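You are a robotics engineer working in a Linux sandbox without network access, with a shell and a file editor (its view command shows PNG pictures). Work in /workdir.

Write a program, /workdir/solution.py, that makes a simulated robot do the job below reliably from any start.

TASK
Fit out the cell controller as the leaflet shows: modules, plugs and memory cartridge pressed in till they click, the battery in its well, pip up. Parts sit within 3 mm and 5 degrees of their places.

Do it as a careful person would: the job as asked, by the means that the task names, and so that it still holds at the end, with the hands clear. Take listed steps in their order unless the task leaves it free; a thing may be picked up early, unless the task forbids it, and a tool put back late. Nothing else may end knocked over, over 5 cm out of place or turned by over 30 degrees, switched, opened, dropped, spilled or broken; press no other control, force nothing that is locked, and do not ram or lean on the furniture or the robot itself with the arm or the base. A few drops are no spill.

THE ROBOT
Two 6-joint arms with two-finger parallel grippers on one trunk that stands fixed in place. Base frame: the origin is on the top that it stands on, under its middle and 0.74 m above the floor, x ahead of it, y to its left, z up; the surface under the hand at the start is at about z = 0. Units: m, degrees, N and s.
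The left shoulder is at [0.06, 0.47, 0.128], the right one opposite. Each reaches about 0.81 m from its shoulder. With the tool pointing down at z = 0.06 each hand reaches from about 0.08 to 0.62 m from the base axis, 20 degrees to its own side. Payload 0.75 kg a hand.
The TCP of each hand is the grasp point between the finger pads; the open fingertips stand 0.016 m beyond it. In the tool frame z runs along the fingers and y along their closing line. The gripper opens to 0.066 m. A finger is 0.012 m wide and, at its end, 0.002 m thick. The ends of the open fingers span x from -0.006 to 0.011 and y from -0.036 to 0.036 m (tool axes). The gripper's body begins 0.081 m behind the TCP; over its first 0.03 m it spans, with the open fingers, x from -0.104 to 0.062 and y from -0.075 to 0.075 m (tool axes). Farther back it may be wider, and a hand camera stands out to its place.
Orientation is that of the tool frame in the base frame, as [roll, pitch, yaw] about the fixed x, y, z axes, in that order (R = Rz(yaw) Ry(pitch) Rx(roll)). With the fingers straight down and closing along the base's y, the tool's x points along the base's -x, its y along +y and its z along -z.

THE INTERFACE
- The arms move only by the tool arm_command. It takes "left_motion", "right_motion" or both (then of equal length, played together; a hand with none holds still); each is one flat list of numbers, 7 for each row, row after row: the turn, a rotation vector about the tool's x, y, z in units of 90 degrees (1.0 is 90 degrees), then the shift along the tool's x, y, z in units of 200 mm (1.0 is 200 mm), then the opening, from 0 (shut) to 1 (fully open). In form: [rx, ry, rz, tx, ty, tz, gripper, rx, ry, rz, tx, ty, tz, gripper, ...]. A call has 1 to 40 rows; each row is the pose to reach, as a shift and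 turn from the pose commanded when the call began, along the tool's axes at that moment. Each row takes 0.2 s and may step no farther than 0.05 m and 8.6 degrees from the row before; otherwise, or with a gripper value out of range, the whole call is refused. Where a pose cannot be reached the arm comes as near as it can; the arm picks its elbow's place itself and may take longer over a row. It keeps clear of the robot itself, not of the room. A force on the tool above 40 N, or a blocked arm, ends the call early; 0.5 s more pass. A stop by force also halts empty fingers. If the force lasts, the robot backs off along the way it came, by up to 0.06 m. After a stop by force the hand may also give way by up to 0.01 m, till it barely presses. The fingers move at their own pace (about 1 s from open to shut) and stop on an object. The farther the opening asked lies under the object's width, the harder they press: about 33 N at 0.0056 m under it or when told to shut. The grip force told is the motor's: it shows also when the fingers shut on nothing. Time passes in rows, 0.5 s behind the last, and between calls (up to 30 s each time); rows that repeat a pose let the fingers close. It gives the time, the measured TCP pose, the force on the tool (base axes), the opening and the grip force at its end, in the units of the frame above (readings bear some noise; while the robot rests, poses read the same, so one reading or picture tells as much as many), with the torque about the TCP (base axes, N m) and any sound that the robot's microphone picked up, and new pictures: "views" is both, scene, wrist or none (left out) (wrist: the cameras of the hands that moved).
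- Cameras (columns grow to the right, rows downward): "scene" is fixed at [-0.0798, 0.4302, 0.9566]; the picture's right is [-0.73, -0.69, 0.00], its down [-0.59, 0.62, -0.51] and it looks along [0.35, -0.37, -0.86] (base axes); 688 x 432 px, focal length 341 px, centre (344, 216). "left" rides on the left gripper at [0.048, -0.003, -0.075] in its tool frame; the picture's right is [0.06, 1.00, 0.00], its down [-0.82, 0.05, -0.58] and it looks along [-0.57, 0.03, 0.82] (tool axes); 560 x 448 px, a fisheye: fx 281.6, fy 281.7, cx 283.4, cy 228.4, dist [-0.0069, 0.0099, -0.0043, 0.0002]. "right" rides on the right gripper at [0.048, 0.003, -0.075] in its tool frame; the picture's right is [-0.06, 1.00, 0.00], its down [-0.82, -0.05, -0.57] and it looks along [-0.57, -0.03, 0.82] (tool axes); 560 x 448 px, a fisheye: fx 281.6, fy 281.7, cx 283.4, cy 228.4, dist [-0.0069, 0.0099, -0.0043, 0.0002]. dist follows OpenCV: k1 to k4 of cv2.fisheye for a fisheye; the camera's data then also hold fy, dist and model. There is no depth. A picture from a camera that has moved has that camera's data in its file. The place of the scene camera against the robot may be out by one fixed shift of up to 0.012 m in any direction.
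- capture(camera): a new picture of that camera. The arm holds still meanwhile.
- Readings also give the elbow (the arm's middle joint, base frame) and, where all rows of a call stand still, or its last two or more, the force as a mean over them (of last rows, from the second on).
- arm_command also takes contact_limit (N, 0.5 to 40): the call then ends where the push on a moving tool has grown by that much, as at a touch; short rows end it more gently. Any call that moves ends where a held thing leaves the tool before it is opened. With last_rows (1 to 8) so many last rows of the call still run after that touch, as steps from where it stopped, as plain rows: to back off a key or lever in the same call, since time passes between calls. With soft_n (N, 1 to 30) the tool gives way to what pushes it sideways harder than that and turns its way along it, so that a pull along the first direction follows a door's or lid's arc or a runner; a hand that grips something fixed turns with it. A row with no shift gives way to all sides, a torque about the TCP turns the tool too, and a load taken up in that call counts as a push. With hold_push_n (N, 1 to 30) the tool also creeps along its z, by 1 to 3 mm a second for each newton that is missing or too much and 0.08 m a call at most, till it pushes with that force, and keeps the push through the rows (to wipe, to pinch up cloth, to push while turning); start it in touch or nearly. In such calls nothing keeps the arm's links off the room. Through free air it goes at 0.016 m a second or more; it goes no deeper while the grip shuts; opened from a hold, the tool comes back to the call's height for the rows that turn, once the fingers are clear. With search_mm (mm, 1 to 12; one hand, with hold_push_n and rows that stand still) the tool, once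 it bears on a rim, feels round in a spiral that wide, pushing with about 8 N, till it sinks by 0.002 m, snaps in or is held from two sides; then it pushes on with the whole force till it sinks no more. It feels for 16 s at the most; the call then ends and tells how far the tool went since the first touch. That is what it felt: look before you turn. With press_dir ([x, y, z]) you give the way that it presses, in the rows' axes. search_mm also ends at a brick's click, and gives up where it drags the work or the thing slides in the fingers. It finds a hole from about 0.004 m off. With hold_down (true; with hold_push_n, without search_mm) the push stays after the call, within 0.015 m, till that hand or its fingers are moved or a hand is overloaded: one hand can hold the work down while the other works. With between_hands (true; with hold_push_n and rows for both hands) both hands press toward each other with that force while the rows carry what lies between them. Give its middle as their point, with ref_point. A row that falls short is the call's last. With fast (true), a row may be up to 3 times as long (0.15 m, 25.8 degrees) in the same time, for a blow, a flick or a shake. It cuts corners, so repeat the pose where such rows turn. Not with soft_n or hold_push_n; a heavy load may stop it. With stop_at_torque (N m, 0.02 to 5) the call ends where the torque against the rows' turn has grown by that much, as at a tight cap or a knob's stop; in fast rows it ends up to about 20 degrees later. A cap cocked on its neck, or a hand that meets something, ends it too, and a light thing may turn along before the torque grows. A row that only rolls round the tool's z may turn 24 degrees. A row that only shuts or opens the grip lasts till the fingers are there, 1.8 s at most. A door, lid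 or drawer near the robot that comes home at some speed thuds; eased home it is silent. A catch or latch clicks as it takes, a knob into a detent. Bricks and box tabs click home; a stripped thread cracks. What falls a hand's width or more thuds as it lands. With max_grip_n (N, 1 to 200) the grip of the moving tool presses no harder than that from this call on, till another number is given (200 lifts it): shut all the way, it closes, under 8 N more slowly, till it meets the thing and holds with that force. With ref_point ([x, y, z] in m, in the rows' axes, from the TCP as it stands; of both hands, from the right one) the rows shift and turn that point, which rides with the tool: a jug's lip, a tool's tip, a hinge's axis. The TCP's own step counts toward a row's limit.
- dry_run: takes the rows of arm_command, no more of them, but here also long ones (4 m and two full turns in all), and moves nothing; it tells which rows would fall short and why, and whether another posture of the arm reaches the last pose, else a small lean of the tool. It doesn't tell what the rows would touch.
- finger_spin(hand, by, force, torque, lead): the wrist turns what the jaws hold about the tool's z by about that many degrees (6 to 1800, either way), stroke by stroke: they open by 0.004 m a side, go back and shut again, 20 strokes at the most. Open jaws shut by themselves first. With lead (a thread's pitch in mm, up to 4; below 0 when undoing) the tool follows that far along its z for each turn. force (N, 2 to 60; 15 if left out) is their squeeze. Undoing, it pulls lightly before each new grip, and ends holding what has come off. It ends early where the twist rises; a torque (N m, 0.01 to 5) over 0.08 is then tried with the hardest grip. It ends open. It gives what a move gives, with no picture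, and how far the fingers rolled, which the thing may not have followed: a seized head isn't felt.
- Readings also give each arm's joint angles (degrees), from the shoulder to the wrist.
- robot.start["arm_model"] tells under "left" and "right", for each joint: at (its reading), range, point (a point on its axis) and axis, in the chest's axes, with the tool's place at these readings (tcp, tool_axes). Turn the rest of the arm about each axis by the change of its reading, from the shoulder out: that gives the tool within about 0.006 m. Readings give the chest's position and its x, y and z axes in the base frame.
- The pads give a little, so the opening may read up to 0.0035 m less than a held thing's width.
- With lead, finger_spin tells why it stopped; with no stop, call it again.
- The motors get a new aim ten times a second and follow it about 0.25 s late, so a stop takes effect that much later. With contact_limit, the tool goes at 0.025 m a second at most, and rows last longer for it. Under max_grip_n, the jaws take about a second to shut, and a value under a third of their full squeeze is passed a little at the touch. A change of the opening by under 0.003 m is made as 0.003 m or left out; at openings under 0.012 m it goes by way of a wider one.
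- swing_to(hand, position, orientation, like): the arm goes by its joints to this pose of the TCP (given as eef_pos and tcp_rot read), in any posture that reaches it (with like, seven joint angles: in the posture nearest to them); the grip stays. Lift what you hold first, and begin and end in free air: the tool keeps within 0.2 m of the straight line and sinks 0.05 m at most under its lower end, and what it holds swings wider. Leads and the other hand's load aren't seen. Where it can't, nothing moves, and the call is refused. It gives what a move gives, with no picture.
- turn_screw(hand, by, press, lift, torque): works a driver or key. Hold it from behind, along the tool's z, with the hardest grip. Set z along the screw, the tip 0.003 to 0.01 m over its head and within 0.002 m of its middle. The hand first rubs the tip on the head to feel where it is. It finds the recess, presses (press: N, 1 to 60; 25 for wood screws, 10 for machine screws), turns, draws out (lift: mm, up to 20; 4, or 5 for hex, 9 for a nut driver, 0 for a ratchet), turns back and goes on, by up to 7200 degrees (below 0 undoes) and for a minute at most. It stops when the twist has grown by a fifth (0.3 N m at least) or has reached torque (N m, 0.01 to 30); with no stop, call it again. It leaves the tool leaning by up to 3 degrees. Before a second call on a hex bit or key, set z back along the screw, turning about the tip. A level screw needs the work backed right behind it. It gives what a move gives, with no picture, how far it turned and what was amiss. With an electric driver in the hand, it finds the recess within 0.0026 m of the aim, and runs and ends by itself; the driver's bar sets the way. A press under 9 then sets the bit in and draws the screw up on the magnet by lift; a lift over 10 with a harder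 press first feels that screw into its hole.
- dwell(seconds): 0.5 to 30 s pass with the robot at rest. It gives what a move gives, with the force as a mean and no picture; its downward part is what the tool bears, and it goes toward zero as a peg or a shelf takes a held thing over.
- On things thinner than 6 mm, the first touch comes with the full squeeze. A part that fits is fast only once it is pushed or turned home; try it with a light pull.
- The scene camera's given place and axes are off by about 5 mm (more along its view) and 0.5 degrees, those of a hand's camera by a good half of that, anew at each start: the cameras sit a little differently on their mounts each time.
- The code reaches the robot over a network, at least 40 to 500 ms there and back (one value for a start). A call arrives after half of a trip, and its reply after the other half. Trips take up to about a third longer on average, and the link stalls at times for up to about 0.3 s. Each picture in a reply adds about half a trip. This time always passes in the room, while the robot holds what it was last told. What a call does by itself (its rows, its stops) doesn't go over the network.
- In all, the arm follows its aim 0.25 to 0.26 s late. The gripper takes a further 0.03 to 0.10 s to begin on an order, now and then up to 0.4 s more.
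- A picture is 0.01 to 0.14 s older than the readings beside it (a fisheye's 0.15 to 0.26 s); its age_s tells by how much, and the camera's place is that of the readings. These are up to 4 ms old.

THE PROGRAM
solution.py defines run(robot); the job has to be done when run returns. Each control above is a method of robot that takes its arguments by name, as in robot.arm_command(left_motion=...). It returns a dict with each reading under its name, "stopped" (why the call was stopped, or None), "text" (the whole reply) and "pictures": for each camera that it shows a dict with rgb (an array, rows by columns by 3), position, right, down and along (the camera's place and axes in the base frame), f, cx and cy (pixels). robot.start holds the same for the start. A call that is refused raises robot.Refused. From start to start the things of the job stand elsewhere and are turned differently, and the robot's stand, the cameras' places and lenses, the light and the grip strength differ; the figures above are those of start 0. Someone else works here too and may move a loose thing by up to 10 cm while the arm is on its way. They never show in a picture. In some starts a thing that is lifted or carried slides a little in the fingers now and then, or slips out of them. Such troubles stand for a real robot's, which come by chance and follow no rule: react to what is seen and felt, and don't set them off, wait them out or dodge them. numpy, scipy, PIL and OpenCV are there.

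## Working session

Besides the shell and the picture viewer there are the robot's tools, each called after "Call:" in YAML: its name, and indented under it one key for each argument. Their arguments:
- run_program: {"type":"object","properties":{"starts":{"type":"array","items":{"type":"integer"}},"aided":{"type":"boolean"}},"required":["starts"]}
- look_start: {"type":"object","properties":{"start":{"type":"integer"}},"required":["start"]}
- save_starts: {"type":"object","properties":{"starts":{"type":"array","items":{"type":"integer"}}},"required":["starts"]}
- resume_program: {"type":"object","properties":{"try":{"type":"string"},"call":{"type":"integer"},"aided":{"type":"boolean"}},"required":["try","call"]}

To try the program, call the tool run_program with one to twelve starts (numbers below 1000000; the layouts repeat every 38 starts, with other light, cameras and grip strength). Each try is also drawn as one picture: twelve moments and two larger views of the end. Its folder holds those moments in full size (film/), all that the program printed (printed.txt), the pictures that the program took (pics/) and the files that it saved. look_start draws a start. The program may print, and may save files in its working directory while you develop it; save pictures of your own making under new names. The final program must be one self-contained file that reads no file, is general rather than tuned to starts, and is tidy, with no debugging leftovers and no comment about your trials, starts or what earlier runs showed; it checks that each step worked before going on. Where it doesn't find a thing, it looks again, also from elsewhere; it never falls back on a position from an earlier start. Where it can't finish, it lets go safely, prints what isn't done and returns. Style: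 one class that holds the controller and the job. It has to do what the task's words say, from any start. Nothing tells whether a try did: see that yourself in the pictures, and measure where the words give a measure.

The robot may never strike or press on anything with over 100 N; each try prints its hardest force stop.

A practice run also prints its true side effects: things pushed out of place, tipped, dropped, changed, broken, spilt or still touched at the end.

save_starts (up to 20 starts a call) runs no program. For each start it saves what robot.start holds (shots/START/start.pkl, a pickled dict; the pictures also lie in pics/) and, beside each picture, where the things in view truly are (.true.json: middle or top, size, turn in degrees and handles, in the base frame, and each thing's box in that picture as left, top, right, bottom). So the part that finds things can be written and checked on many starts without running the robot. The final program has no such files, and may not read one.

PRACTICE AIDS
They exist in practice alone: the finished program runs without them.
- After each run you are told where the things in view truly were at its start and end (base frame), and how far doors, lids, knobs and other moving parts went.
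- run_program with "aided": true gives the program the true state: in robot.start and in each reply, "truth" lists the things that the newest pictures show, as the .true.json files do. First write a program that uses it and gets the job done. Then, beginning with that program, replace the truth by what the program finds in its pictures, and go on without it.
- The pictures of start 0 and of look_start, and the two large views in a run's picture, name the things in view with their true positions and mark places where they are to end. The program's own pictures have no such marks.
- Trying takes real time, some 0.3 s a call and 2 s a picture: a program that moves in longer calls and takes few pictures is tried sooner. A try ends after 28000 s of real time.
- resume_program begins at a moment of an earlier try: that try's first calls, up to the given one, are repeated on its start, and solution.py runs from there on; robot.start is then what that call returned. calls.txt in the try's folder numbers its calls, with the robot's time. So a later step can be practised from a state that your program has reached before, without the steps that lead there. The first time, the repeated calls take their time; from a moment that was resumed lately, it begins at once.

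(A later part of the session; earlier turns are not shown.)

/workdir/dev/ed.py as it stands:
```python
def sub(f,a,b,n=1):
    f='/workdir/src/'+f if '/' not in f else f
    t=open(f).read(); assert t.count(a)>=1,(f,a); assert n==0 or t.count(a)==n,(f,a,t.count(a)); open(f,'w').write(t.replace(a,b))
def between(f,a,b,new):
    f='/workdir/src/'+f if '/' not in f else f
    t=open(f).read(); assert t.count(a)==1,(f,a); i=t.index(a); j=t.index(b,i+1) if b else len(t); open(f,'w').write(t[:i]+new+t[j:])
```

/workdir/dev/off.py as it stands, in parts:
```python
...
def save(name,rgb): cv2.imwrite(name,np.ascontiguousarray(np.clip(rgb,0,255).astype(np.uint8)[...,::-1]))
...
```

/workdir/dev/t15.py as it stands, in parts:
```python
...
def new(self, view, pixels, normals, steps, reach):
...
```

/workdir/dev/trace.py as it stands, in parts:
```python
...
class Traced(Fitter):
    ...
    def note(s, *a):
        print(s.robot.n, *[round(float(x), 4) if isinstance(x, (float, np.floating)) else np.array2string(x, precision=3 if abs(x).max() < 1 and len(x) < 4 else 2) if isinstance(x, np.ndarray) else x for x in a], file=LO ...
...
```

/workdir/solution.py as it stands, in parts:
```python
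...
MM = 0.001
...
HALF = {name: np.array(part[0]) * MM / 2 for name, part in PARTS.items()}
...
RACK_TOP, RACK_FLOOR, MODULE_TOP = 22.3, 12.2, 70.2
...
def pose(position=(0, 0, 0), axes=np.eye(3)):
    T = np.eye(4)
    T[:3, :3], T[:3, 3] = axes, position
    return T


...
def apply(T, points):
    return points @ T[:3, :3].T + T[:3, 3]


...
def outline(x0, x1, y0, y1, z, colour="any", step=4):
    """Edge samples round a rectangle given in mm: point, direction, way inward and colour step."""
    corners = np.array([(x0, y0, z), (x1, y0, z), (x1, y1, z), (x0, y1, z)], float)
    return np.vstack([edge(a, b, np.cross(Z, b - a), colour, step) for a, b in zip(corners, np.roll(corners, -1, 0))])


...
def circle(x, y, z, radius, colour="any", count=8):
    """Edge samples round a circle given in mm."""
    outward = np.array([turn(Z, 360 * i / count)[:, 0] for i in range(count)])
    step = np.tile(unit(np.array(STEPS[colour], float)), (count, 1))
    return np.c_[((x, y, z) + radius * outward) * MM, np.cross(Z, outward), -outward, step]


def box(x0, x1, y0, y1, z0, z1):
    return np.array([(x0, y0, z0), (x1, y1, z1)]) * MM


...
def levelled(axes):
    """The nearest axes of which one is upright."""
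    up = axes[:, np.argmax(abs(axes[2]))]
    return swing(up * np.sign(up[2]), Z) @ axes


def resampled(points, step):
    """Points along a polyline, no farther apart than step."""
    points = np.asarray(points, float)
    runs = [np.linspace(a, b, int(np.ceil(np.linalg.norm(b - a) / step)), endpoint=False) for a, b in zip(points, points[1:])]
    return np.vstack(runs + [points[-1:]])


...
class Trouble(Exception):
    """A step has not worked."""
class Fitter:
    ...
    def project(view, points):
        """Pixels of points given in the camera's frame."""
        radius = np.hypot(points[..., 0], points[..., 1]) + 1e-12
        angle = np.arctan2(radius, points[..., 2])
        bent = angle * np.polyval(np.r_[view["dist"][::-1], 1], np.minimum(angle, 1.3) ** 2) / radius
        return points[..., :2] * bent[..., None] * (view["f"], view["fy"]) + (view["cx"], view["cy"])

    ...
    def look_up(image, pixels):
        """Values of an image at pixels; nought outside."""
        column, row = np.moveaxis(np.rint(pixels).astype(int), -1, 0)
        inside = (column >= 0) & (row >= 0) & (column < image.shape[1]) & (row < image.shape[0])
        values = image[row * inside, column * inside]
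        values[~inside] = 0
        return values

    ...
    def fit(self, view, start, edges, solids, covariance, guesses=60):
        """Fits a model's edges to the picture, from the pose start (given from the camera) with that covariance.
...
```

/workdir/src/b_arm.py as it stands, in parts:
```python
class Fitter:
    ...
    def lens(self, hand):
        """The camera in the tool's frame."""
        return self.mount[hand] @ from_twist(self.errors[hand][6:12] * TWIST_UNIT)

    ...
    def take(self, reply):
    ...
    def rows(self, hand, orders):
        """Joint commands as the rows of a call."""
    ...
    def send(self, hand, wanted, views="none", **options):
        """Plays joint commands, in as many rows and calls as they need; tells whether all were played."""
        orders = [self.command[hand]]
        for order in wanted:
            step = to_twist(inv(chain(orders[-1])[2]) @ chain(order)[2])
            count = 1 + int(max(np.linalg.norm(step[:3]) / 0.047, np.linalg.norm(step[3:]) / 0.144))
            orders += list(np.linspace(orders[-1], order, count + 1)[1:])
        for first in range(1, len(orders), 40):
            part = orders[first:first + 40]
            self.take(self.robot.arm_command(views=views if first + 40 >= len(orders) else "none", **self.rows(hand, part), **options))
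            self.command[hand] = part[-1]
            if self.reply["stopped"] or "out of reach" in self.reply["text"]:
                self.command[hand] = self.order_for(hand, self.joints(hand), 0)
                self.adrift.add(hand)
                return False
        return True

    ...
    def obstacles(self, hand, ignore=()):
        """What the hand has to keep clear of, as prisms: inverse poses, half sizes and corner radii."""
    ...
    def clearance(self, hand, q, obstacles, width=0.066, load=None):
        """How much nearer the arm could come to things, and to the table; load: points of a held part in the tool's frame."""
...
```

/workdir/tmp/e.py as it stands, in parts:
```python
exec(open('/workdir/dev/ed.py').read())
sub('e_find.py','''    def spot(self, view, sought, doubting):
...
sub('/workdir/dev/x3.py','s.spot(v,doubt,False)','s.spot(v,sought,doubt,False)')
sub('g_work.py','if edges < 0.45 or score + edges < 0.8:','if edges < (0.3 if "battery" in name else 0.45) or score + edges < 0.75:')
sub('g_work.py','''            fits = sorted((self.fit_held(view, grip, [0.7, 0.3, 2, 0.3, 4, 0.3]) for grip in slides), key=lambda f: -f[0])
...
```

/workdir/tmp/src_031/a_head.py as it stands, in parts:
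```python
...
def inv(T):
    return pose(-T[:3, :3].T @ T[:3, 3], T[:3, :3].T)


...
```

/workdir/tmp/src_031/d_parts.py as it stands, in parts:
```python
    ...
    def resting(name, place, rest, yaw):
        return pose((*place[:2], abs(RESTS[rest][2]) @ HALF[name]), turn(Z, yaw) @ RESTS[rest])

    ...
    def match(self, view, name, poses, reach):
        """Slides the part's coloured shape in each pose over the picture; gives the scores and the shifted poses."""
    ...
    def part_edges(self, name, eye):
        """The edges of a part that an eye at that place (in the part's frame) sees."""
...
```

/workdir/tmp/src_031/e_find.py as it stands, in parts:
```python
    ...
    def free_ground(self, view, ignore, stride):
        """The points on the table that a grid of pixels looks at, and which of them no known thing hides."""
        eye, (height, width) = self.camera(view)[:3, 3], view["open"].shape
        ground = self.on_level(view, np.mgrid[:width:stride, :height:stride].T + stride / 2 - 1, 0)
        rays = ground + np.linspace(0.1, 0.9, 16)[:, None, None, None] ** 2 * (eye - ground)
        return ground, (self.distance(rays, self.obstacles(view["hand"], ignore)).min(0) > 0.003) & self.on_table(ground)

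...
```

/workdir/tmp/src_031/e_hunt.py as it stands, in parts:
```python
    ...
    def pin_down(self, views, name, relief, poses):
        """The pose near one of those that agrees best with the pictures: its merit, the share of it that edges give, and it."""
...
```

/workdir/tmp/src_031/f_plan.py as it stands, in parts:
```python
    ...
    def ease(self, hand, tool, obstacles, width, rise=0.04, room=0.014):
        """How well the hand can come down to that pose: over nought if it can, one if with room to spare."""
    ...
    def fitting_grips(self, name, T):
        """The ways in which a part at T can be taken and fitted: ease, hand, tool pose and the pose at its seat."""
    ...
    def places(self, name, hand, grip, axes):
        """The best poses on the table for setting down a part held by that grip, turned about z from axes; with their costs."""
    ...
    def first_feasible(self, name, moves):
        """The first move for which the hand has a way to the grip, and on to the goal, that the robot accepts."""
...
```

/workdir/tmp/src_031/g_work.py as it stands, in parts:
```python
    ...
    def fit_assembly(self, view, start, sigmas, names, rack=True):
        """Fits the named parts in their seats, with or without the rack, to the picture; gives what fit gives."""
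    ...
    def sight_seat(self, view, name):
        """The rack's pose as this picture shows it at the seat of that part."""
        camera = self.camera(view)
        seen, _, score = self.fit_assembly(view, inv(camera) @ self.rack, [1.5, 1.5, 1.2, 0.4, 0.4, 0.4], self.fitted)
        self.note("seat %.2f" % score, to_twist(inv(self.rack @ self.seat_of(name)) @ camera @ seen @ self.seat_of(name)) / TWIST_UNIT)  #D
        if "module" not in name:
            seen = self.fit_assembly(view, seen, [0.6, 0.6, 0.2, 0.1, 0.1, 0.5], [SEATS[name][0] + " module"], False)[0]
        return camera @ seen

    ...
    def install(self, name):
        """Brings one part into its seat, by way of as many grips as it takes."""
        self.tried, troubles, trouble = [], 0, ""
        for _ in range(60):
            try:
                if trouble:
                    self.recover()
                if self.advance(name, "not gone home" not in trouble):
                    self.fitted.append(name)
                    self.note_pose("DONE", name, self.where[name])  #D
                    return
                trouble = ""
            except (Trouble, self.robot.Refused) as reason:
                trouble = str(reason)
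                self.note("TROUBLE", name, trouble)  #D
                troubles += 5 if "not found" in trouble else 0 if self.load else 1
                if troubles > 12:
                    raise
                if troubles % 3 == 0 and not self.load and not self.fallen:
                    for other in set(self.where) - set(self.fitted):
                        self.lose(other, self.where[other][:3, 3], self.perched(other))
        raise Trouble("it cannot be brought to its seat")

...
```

```bash
cd /workdir; ls tmp | head -150 | tr '\n' ' '; ls runs/031_start187/pics | head -8
```

```text
a.png body.py cal1.pkl cal3.pkl dry.pkl e.py ep face0.pkl face1.pkl fr.pkl gb.npz m.png m1.png m2.png m3.png p1.pkl p2.pkl rackba.pkl racks.pkl res.py rows.pkl scene0.png scene1.png sim.txt src_015 src_021 src_025 src_028 src_031 src_v1 wr.png xa.pkl xb.pkl 000_left.json
000_left.png
000_right.json
000_right.png
000_scene.json
000_scene.png
007_left.json
007_left.png
```

```bash
cd /workdir; python3 - <<'E'
from PIL import Image
import glob
fs=sorted(glob.glob('runs/031_start187/pics/*_left.png'))[:3]+sorted(glob.glob('runs/031_start187/pics/*_right.png'))[:1]
print(fs)
im=Image.new('RGB',(1120,896))
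for i,f in enumerate(fs): im.paste(Image.open(f),((i%2)*560,(i//2)*448))
im.save('tmp/a.png')
E
```

```text
['runs/031_start187/pics/000_left.png', 'runs/031_start187/pics/007_left.png', 'runs/031_start187/pics/009_left.png', 'runs/031_start187/pics/000_right.png']
```

View /workdir/tmp/a.png

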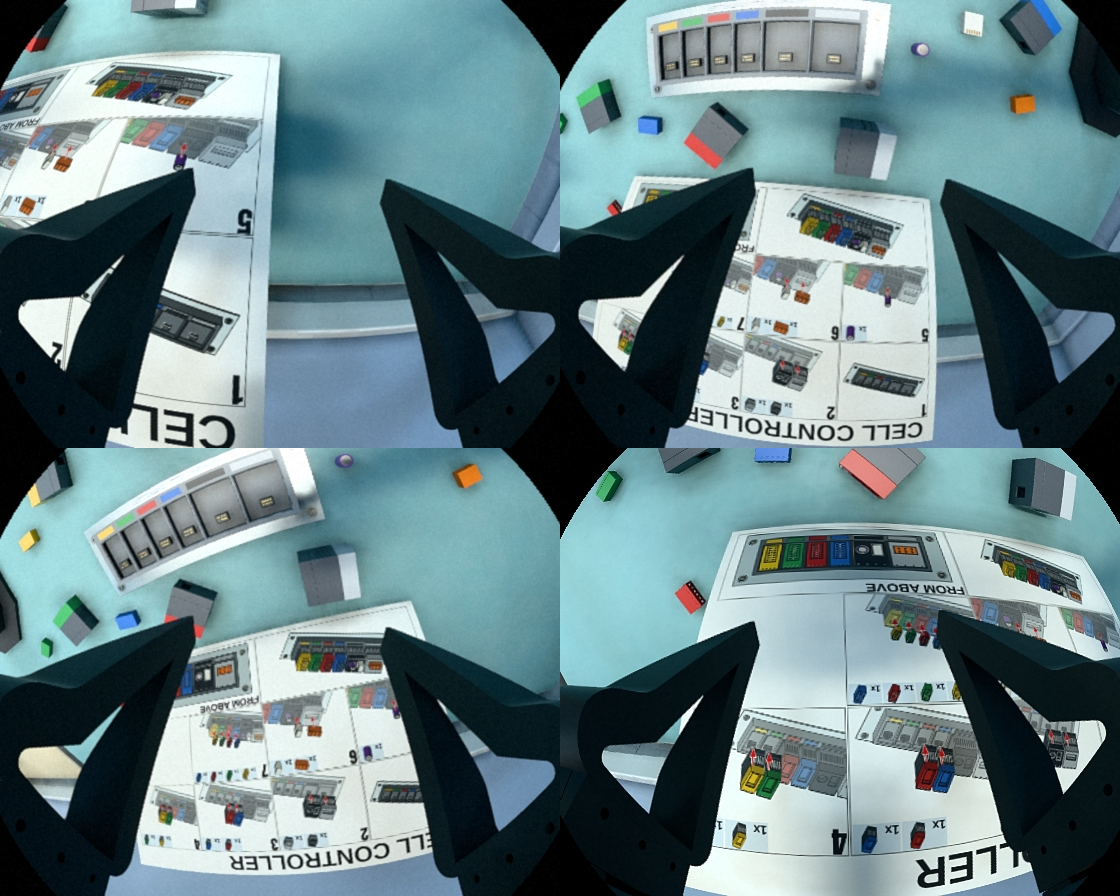

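```bash
cd /workdir; cat > dev/lint.py <<'E'
import ast,collections
src=open('/workdir/solution.py').read(); t=ast.parse(src)
loads=collections.Counter()
for n in ast.walk(t):
    if isinstance(n,ast.Name) and isinstance(n.ctx,ast.Load): loads[n.id]+=1
    if isinstance(n,ast.Attribute) and isinstance(n.ctx,ast.Load): loads[n.attr]+=1
for n in ast.walk(t):
    if isinstance(n,ast.FunctionDef):
        if not loads[n.name] and n.name not in('run','__init__'): print('unused def',n.name)
        st={m.id for m in ast.walk(n) if isinstance(m,ast.Name) and isinstance(m.ctx,ast.Store)}|{a.arg for a in n.args.args}
        ld={m.id for m in ast.walk(n) if isinstance(m,ast.Name) and isinstance(m.ctx,ast.Load)}
        u=st-ld-{'_','self'}
        if u: print('unused local',n.name,u)
    if isinstance(n,ast.Attribute) and isinstance(n.ctx,ast.Store) and not loads[n.attr]: print('unused attr',n.attr)
for n in t.body:
    if isinstance(n,ast.Assign):
        for m in ast.walk(n.targets[0]):
            if isinstance(m,ast.Name) and not loads[m.id]: print('unused const',m.id)
defs={n.name for n in ast.walk(t) if isinstance(n,ast.FunctionDef)}
attrs={n.attr for n in ast.walk(t) if isinstance(n,ast.Attribute) and isinstance(n.ctx,ast.Store)}
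for n in ast.walk(t):
    if isinstance(n,ast.Attribute) and isinstance(n.value,ast.Name) and n.value.id=='self' and n.attr not in defs|attrs: print('undefined',n.attr,n.lineno)
for i,l in enumerate(src.splitlines(),1):
    if len(l)>132: print('long',i,len(l))
E
python3 dev/lint.py; grep -n -i -E "truth|note|open\(|pickle|debug|trial|start [0-9]" solution.py; grep -n "#" solution.py | grep -v "# ----"
```

```text
unused local label_rows {'score'}
unused local sight_seat {'score'}
long 319 135
long 398 134
long 452 133
long 477 133
long 481 135
long 794 136
long 820 141
long 911 133
long 1164 140
long 1249 134
long 1274 138
long 1653 136
long 1765 136
10:# The arms. Joint angles are in degrees, with the right arm's signs.
18:JOINT_COMFORT = np.array([10, 10, 28, 10, 10, 10])  # degrees from a limit at which a joint is at ease
19:SOFTNESS = np.array([0.2, 0.153, 0.127, 0.6, 0.3, 0.5])  # degrees per N m
20:FRICTION = np.array([0.11, 0.12, 0.38, 0.16, 0.2, 0.15])  # degrees of lag, unloaded
22:RUN_UP = np.array([0.15, 0.2, 0.3, 0.3, 0.3, 0.25])  # degrees that take up both
23:# Spread of what is calibrated for each arm: joint offsets, camera mount, seat of the arm.
25:# Ways round things, in the order they are tried: rise in m, share of the way drawn in, and random turn of the joints.
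29:# The hand, in mm along the tool's axes. A finger's sections: z, x from, x to, y from, y to (beyond its pad).
32:# The rest: outline in x and z, half its width in y, and how densely it is sampled.
38:# The parts: size in mm when upright, with the longer side along y; colour; height of the coloured cap.
50:MAP_ORIGIN = (200, 800)  # where the base frame's origin lies on a map of the table
52:# How a part may rest: the turn from upright.
56:# Colours are told apart by linear scores of a pixel's tint: red less green, blue less green, and green, against the table.
61:# The rack, in mm: x along the slots, y from the labels to the back, z up from the table.
66:# Where each part belongs: its slot, the place of its middle from that slot's, and its turn.
74:GUIDED = 0.0072  # a part that has less far to go is past the rim of its seat
75:# How far below its top the fingertips take an upright part, in mm.
77:# Where fingertips can press near the middle of a top with sockets, in mm; on other modules it is the socket's floor.
79:# A part is turned a quarter by taking it with the hand at one of these tilts and setting it down at the other.
81:# The step in red, green and blue on passing into an area of that colour.
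227:        self.adrift = set(HANDS)  # arms whose command is not known
228:        self.working = "right"  # the arm that is not parked
231:        self.where = {}  # poses of the parts that stand or lie somewhere
232:        self.last_seen = {}  # places of the parts that have gone missing
234:        self.tumbled = set()  # parts that may rest on any face
235:        self.fallen = set()  # parts that may rest anyhow and on anything, till they have been looked for
236:        self.tried = []  # the grips that were tried on the part in work: hand and tool pose
237:        self.load = None  # the part in the working hand
238:        self.grip = self.first_grip = None  # its pose in the tool's frame: now, and as it was taken
239:        self.refuge = None  # where it can be put back
240:        self.grip_score = 0  # how well the picture showed the first grip
744:            maps["dim"] = maps["grey"] + maps["table"] * np.clip(-1.2 - 3.5 * g, 0, 0.8)  # grey, in light from the table
826:        top = z - ("battery" in name)  # the pip stands above the rim
1708:                self.snapped = False  # it was the module below
1752:            self.where[name] = self.where[name] @ HALF_TURN  # it may have turned round while it was out of sight
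```

```bash
cd /workdir; python3 - <<'E'
exec(open('/workdir/dev/ed.py').read())
sub('g_work.py','''        seen, _, score = self.fit_assembly(view, inv(camera) @ self.rack, [1.5, 1.5, 1.2, 0.4, 0.4, 0.4], self.fitted)
        self.note("seat %.2f" % score, to_twist''','''        seen = self.fit_assembly(view, inv(camera) @ self.rack, [1.5, 1.5, 1.2, 0.4, 0.4, 0.4], self.fitted)[0]
        self.note("seat", to_twist''')
sub('g_work.py','''                self.note("TROUBLE", name, trouble)  #D
''','''                self.note("TROUBLE", name, trouble)  #D
                print(f"A step with the {name} has not worked: {trouble}.")
''')
E
dev/build.sh final; awk 'length>130 {print FILENAME": "FNR": "$0}' src/*.py | grep -v '#D$'; grep -h -o "seat 0\.[0-9]*" runs/030*/log.txt runs/031*/log.txt | awk '{print substr($2,1,3)}' | sort | uniq -c
```

```text
1879 solution.py
src/b_arm.py: 108:             self.take(self.robot.arm_command(views=views if first + 40 >= len(orders) else "none", **self.rows(hand, part), **options))
src/b_arm.py: 187:         finger = [(x, y, z) for z, x0, x1, y0, y1 in sections for y in (y0, y1) for x in np.linspace(x0, x1, 2 + int((x1 - x0) / 14))]
src/b_arm.py: 241:         return apply(grip, np.array([(x, y, z) for x in (-1, 0, 1) for y in (-1, -0.5, 0, 0.5, 1) for z in (-1, 0, 1)]) * HALF[name])
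src/b_arm.py: 266:                 stops = [start, *np.clip(vias + shake * self.random.normal(size=(2, 6)), low, high), goal] if rise else [start, goal]
src/b_arm.py: 270:                 if all(min(self.clearance(hand, path[i], obstacles, width, load)) > wanted[i] for i in self.random.permutation(count)):
src/d_parts.py: 67:                 cv2.fillConvexPoly(drawn, cv2.convexHull(np.int32((pixels + 0.07 * (half - pixels) / 2) * 16)), int(index) + 1, shift=4)
src/d_parts.py: 93:                 edges.append(circle(x, y, top, dx, count=18) if "battery" in other else outline(x - dx, x + dx, y - dy, y + dy, top, step=3))
src/d_parts.py: 154:             return np.sign(eye[2]) * np.clip((0.17 - np.median(tint[..., 1])) / 0.04, -2, 2) * np.clip(4 * facing[2], 0, 1) * shown
src/d_parts.py: 184:             score, T = max(self.match(view, name, [self.resting(name, place, rest, yaw) for yaw in yaws], reach), key=lambda f: f[0])
src/e_find.py: 135:         free = cv2.resize(np.uint8(self.free_ground(view, sought, 4)[1]), view["open"].shape[::-1], interpolation=cv2.INTER_NEAREST)
src/e_find.py: 217:             if name not in self.fitted and np.linalg.norm(local[0]) < 0.25 and self.look_up(bare, self.project(view, local)).all():
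src/e_hunt.py: 7:         things += [(self.rack, box(-139.5, 139.5, -55.2, 50.2, 0, 3), "plate"), (self.rack, box(-115, 115, -30, 30, 0, RACK_FLOOR), "rack")]
src/e_hunt.py: 23:         return np.stack([cv2.erode(heights, np.ones((7, 7))) - sockets - 0.002, cv2.dilate(heights, np.ones((11, 11))) + 0.004], -1)
src/e_hunt.py: 92:             seen, information, score = self.fit(view, inv(camera) @ T, lambda eye: self.part_edges(name, eye), solids, covariance, 20)
src/e_hunt.py: 117:         merit, edges, T = max(best, self.pin_down(views, name, relief, poses + [pose(T[:3, 3], levelled(T[:3, :3]))]), key=lambda f: f[0])
src/f_plan.py: 103:                 failures = sum(side == hand and np.allclose(old, tool, atol=0.2) and np.allclose(old[:, 3], tool[:, 3], atol=0.012)
src/f_plan.py: 178:             move = self.first_feasible(name, [grip[1:] for grip in sorted(self.fitting_grips(name, T), key=lambda grip: -grip[0])])
src/g_work.py: 149:                 self.refuge = next((T for _, T in self.places(self.load, hand, self.first_grip, self.refuge[:3, :3])), self.refuge)
src/g_work.py: 173:             solids.append((inv(self.lens(view["hand"]) @ start) @ self.grip, np.array([(-HALF[self.load] - MM, HALF[self.load] + MM)])))
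src/g_work.py: 291:         hand, tool = max(((hand, tool) for hand in HANDS for tool in tools), key=lambda way: 0.2 * (way[0] == self.working) + self.ease(
      9 0.4
    232 0.5
    887 0.6
    513 0.7
      3 0.8
```

```bash
cd /workdir; python3 - <<'E'
exec(open('/workdir/dev/ed.py').read())
sub('g_work.py','''        seen = self.fit_assembly(view, inv(camera) @ self.rack, [1.5, 1.5, 1.2, 0.4, 0.4, 0.4], self.fitted)[0]
        self.note("seat", to_twist''','''        seen, _, score = self.fit_assembly(view, inv(camera) @ self.rack, [1.5, 1.5, 1.2, 0.4, 0.4, 0.4], self.fitted)
        self.note("seat %.2f" % score, to_twist''')
sub('g_work.py','''        if "module" not in name:
            seen = self.fit_assembly(view, seen,''','''        if score < 0.25:
            raise Trouble("the picture does not show the rack")
        if "module" not in name:
            seen = self.fit_assembly(view, seen,''')
sub('b_arm.py','''            part = orders[first:first + 40]
            self.take(self.robot.arm_command(views=views if first + 40 >= len(orders) else "none", **self.rows(hand, part), **options))
''','''            part, last = orders[first:first + 40], first + 40 >= len(orders)
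            self.take(self.robot.arm_command(views=views if last else "none", **self.rows(hand, part), **options))
''')
sub('b_arm.py','''        finger = [(x, y, z) for z, x0, x1, y0, y1 in sections for y in (y0, y1) for x in np.linspace(x0, x1, 2 + int((x1 - x0) / 14))]
''','''        finger = [(x, y, z) for z, x0, x1, y0, y1 in sections for y in (y0, y1)
                  for x in np.linspace(x0, x1, 2 + int((x1 - x0) / 14))]
''')
sub('b_arm.py','''        return apply(grip, np.array([(x, y, z) for x in (-1, 0, 1) for y in (-1, -0.5, 0, 0.5, 1) for z in (-1, 0, 1)]) * HALF[name])
''','''        grid = np.array([(x, y, z) for x in (-1, 0, 1) for y in (-1, -0.5, 0, 0.5, 1) for z in (-1, 0, 1)])
        return apply(grip, grid * HALF[name])
''')
sub('b_arm.py','''                stops = [start, *np.clip(vias + shake * self.random.normal(size=(2, 6)), low, high), goal] if rise else [start, goal]
                path = resampled(stops * scale, 2.0) / scale
''','''                vias = np.clip(vias + shake * self.random.normal(size=(2, 6)), low, high) if rise else ()
                path = resampled([start, *vias, goal] * scale, 2.0) / scale
''')
sub('b_arm.py','''                if all(min(self.clearance(hand, path[i], obstacles, width, load)) > wanted[i] for i in self.random.permutation(count)):
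''','''                if all(min(self.clearance(hand, path[i], obstacles, width, load)) > wanted[i]
                       for i in self.random.permutation(count)):
''')
sub('d_parts.py','''                cv2.fillConvexPoly(drawn, cv2.convexHull(np.int32((pixels + 0.07 * (half - pixels) / 2) * 16)), int(index) + 1, shift=4)
''','''                hull = cv2.convexHull(np.int32((pixels + 0.035 * (half - pixels)) * 16))
                cv2.fillConvexPoly(drawn, hull, int(index) + 1, shift=4)
''')
sub('d_parts.py','''                edges.append(circle(x, y, top, dx, count=18) if "battery" in other else outline(x - dx, x + dx, y - dy, y + dy, top, step=3))
''','''                edges.append(circle(x, y, top, dx, count=18) if "battery" in other
                             else outline(x - dx, x + dx, y - dy, y + dy, top, step=3))
''')
sub('d_parts.py','''            return np.sign(eye[2]) * np.clip((0.17 - np.median(tint[..., 1])) / 0.04, -2, 2) * np.clip(4 * facing[2], 0, 1) * shown
''','''            metal = np.clip((0.17 - np.median(tint[..., 1])) / 0.04, -2, 2)
            return np.sign(eye[2]) * metal * np.clip(4 * facing[2], 0, 1) * shown
''')
sub('d_parts.py','''            score, T = max(self.match(view, name, [self.resting(name, place, rest, yaw) for yaw in yaws], reach), key=lambda f: f[0])
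''','''            poses = [self.resting(name, place, rest, yaw) for yaw in yaws]
            score, T = max(self.match(view, name, poses, reach), key=lambda f: f[0])
''')
sub('e_find.py','''        free = cv2.resize(np.uint8(self.free_ground(view, sought, 4)[1]), view["open"].shape[::-1], interpolation=cv2.INTER_NEAREST)
''','''        free = np.uint8(self.free_ground(view, sought, 4)[1])
        free = cv2.resize(free, view["open"].shape[::-1], interpolation=cv2.INTER_NEAREST)
''')
sub('e_find.py','''            if name not in self.fitted and np.linalg.norm(local[0]) < 0.25 and self.look_up(bare, self.project(view, local)).all():
''','''            gone = np.linalg.norm(local[0]) < 0.25 and self.look_up(bare, self.project(view, local)).all()
            if gone and name not in self.fitted:
''')
sub('e_hunt.py','''        things += [(self.rack, box(-139.5, 139.5, -55.2, 50.2, 0, 3), "plate"), (self.rack, box(-115, 115, -30, 30, 0, RACK_FLOOR), "rack")]
''','''        things += [(self.rack, box(-139.5, 139.5, -55.2, 50.2, 0, 3), "plate"),
                   (self.rack, box(-115, 115, -30, 30, 0, RACK_FLOOR), "rack")]
''')
sub('e_hunt.py','''        return np.stack([cv2.erode(heights, np.ones((7, 7))) - sockets - 0.002, cv2.dilate(heights, np.ones((11, 11))) + 0.004], -1)
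''','''        low, high = cv2.erode(heights, np.ones((7, 7))), cv2.dilate(heights, np.ones((11, 11)))
        return np.stack([low - sockets - 0.002, high + 0.004], -1)
''')
sub('e_hunt.py','''            seen, information, score = self.fit(view, inv(camera) @ T, lambda eye: self.part_edges(name, eye), solids, covariance, 20)
''','''            seen, information, score = self.fit(view, inv(camera) @ T, lambda eye: self.part_edges(name, eye),
                                                solids, covariance, 20)
''')
sub('e_hunt.py','''        merit, edges, T = max(best, self.pin_down(views, name, relief, poses + [pose(T[:3, 3], levelled(T[:3, :3]))]), key=lambda f: f[0])
''','''        poses.append(pose(T[:3, 3], levelled(T[:3, :3])))
        merit, edges, T = max(best, self.pin_down(views, name, relief, poses), key=lambda f: f[0])
''')
sub('f_plan.py','''                failures = sum(side == hand and np.allclose(old, tool, atol=0.2) and np.allclose(old[:, 3], tool[:, 3], atol=0.012)
                               for side, old in self.tried)
''','''                failures = sum(np.allclose(old, tool, atol=0.2) and np.allclose(old[:, 3], tool[:, 3], atol=0.012)
                               for side, old in self.tried if side == hand)
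''')
sub('f_plan.py','''            move = self.first_feasible(name, [grip[1:] for grip in sorted(self.fitting_grips(name, T), key=lambda grip: -grip[0])])
''','''            direct = sorted(self.fitting_grips(name, T), key=lambda grip: -grip[0])
            move = self.first_feasible(name, [grip[1:] for grip in direct])
''')
sub('g_work.py','''                self.refuge = next((T for _, T in self.places(self.load, hand, self.first_grip, self.refuge[:3, :3])), self.refuge)
''','''                others = self.places(self.load, hand, self.first_grip, self.refuge[:3, :3])
                self.refuge = others[0][1] if others else self.refuge
''')
sub('g_work.py','''            solids.append((inv(self.lens(view["hand"]) @ start) @ self.grip, np.array([(-HALF[self.load] - MM, HALF[self.load] + MM)])))
''','''            half = HALF[self.load] + MM
            solids.append((inv(self.lens(view["hand"]) @ start) @ self.grip, np.array([(-half, half)])))
''')
sub('g_work.py','''        hand, tool = max(((hand, tool) for hand in HANDS for tool in tools), key=lambda way: 0.2 * (way[0] == self.working) + self.ease(
            way[0], seat @ way[1], self.obstacles(way[0], (name,)), 0, room=1e-6))
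''','''        ways = [(self.ease(hand, seat @ tool, self.obstacles(hand, (name,)), 0, room=1e-6), hand, tool)
                for hand in HANDS for tool in tools]
        _, hand, tool = max(ways, key=lambda way: way[0] + 0.2 * (way[1] == self.working))
''')
E
dev/build.sh final; python3 dev/lint.py; python3 -c "
import numpy as np
print([np.zeros(6),*(),np.ones(6)]*np.array([1,1,1,.6,.6,.3]))"; cp solution.py tmp/final_v1.py
```

```text
1898 solution.py
unused local label_rows {'score'}
[[0.  0.  0.  0.  0.  0. ]
 [1.  1.  1.  0.6 0.6 0.3]]
```

```bash
cd /workdir; python3 - <<'E'
exec(open('/workdir/dev/ed.py').read())
sub('b_arm.py','resampled([start, *vias, goal] * scale, 2.0)','resampled(np.array([start, *vias, goal]) * scale, 2.0)')
E
dev/build.sh final; cp solution.py tmp/final_v1.py
```

```text
1898 solution.py
```

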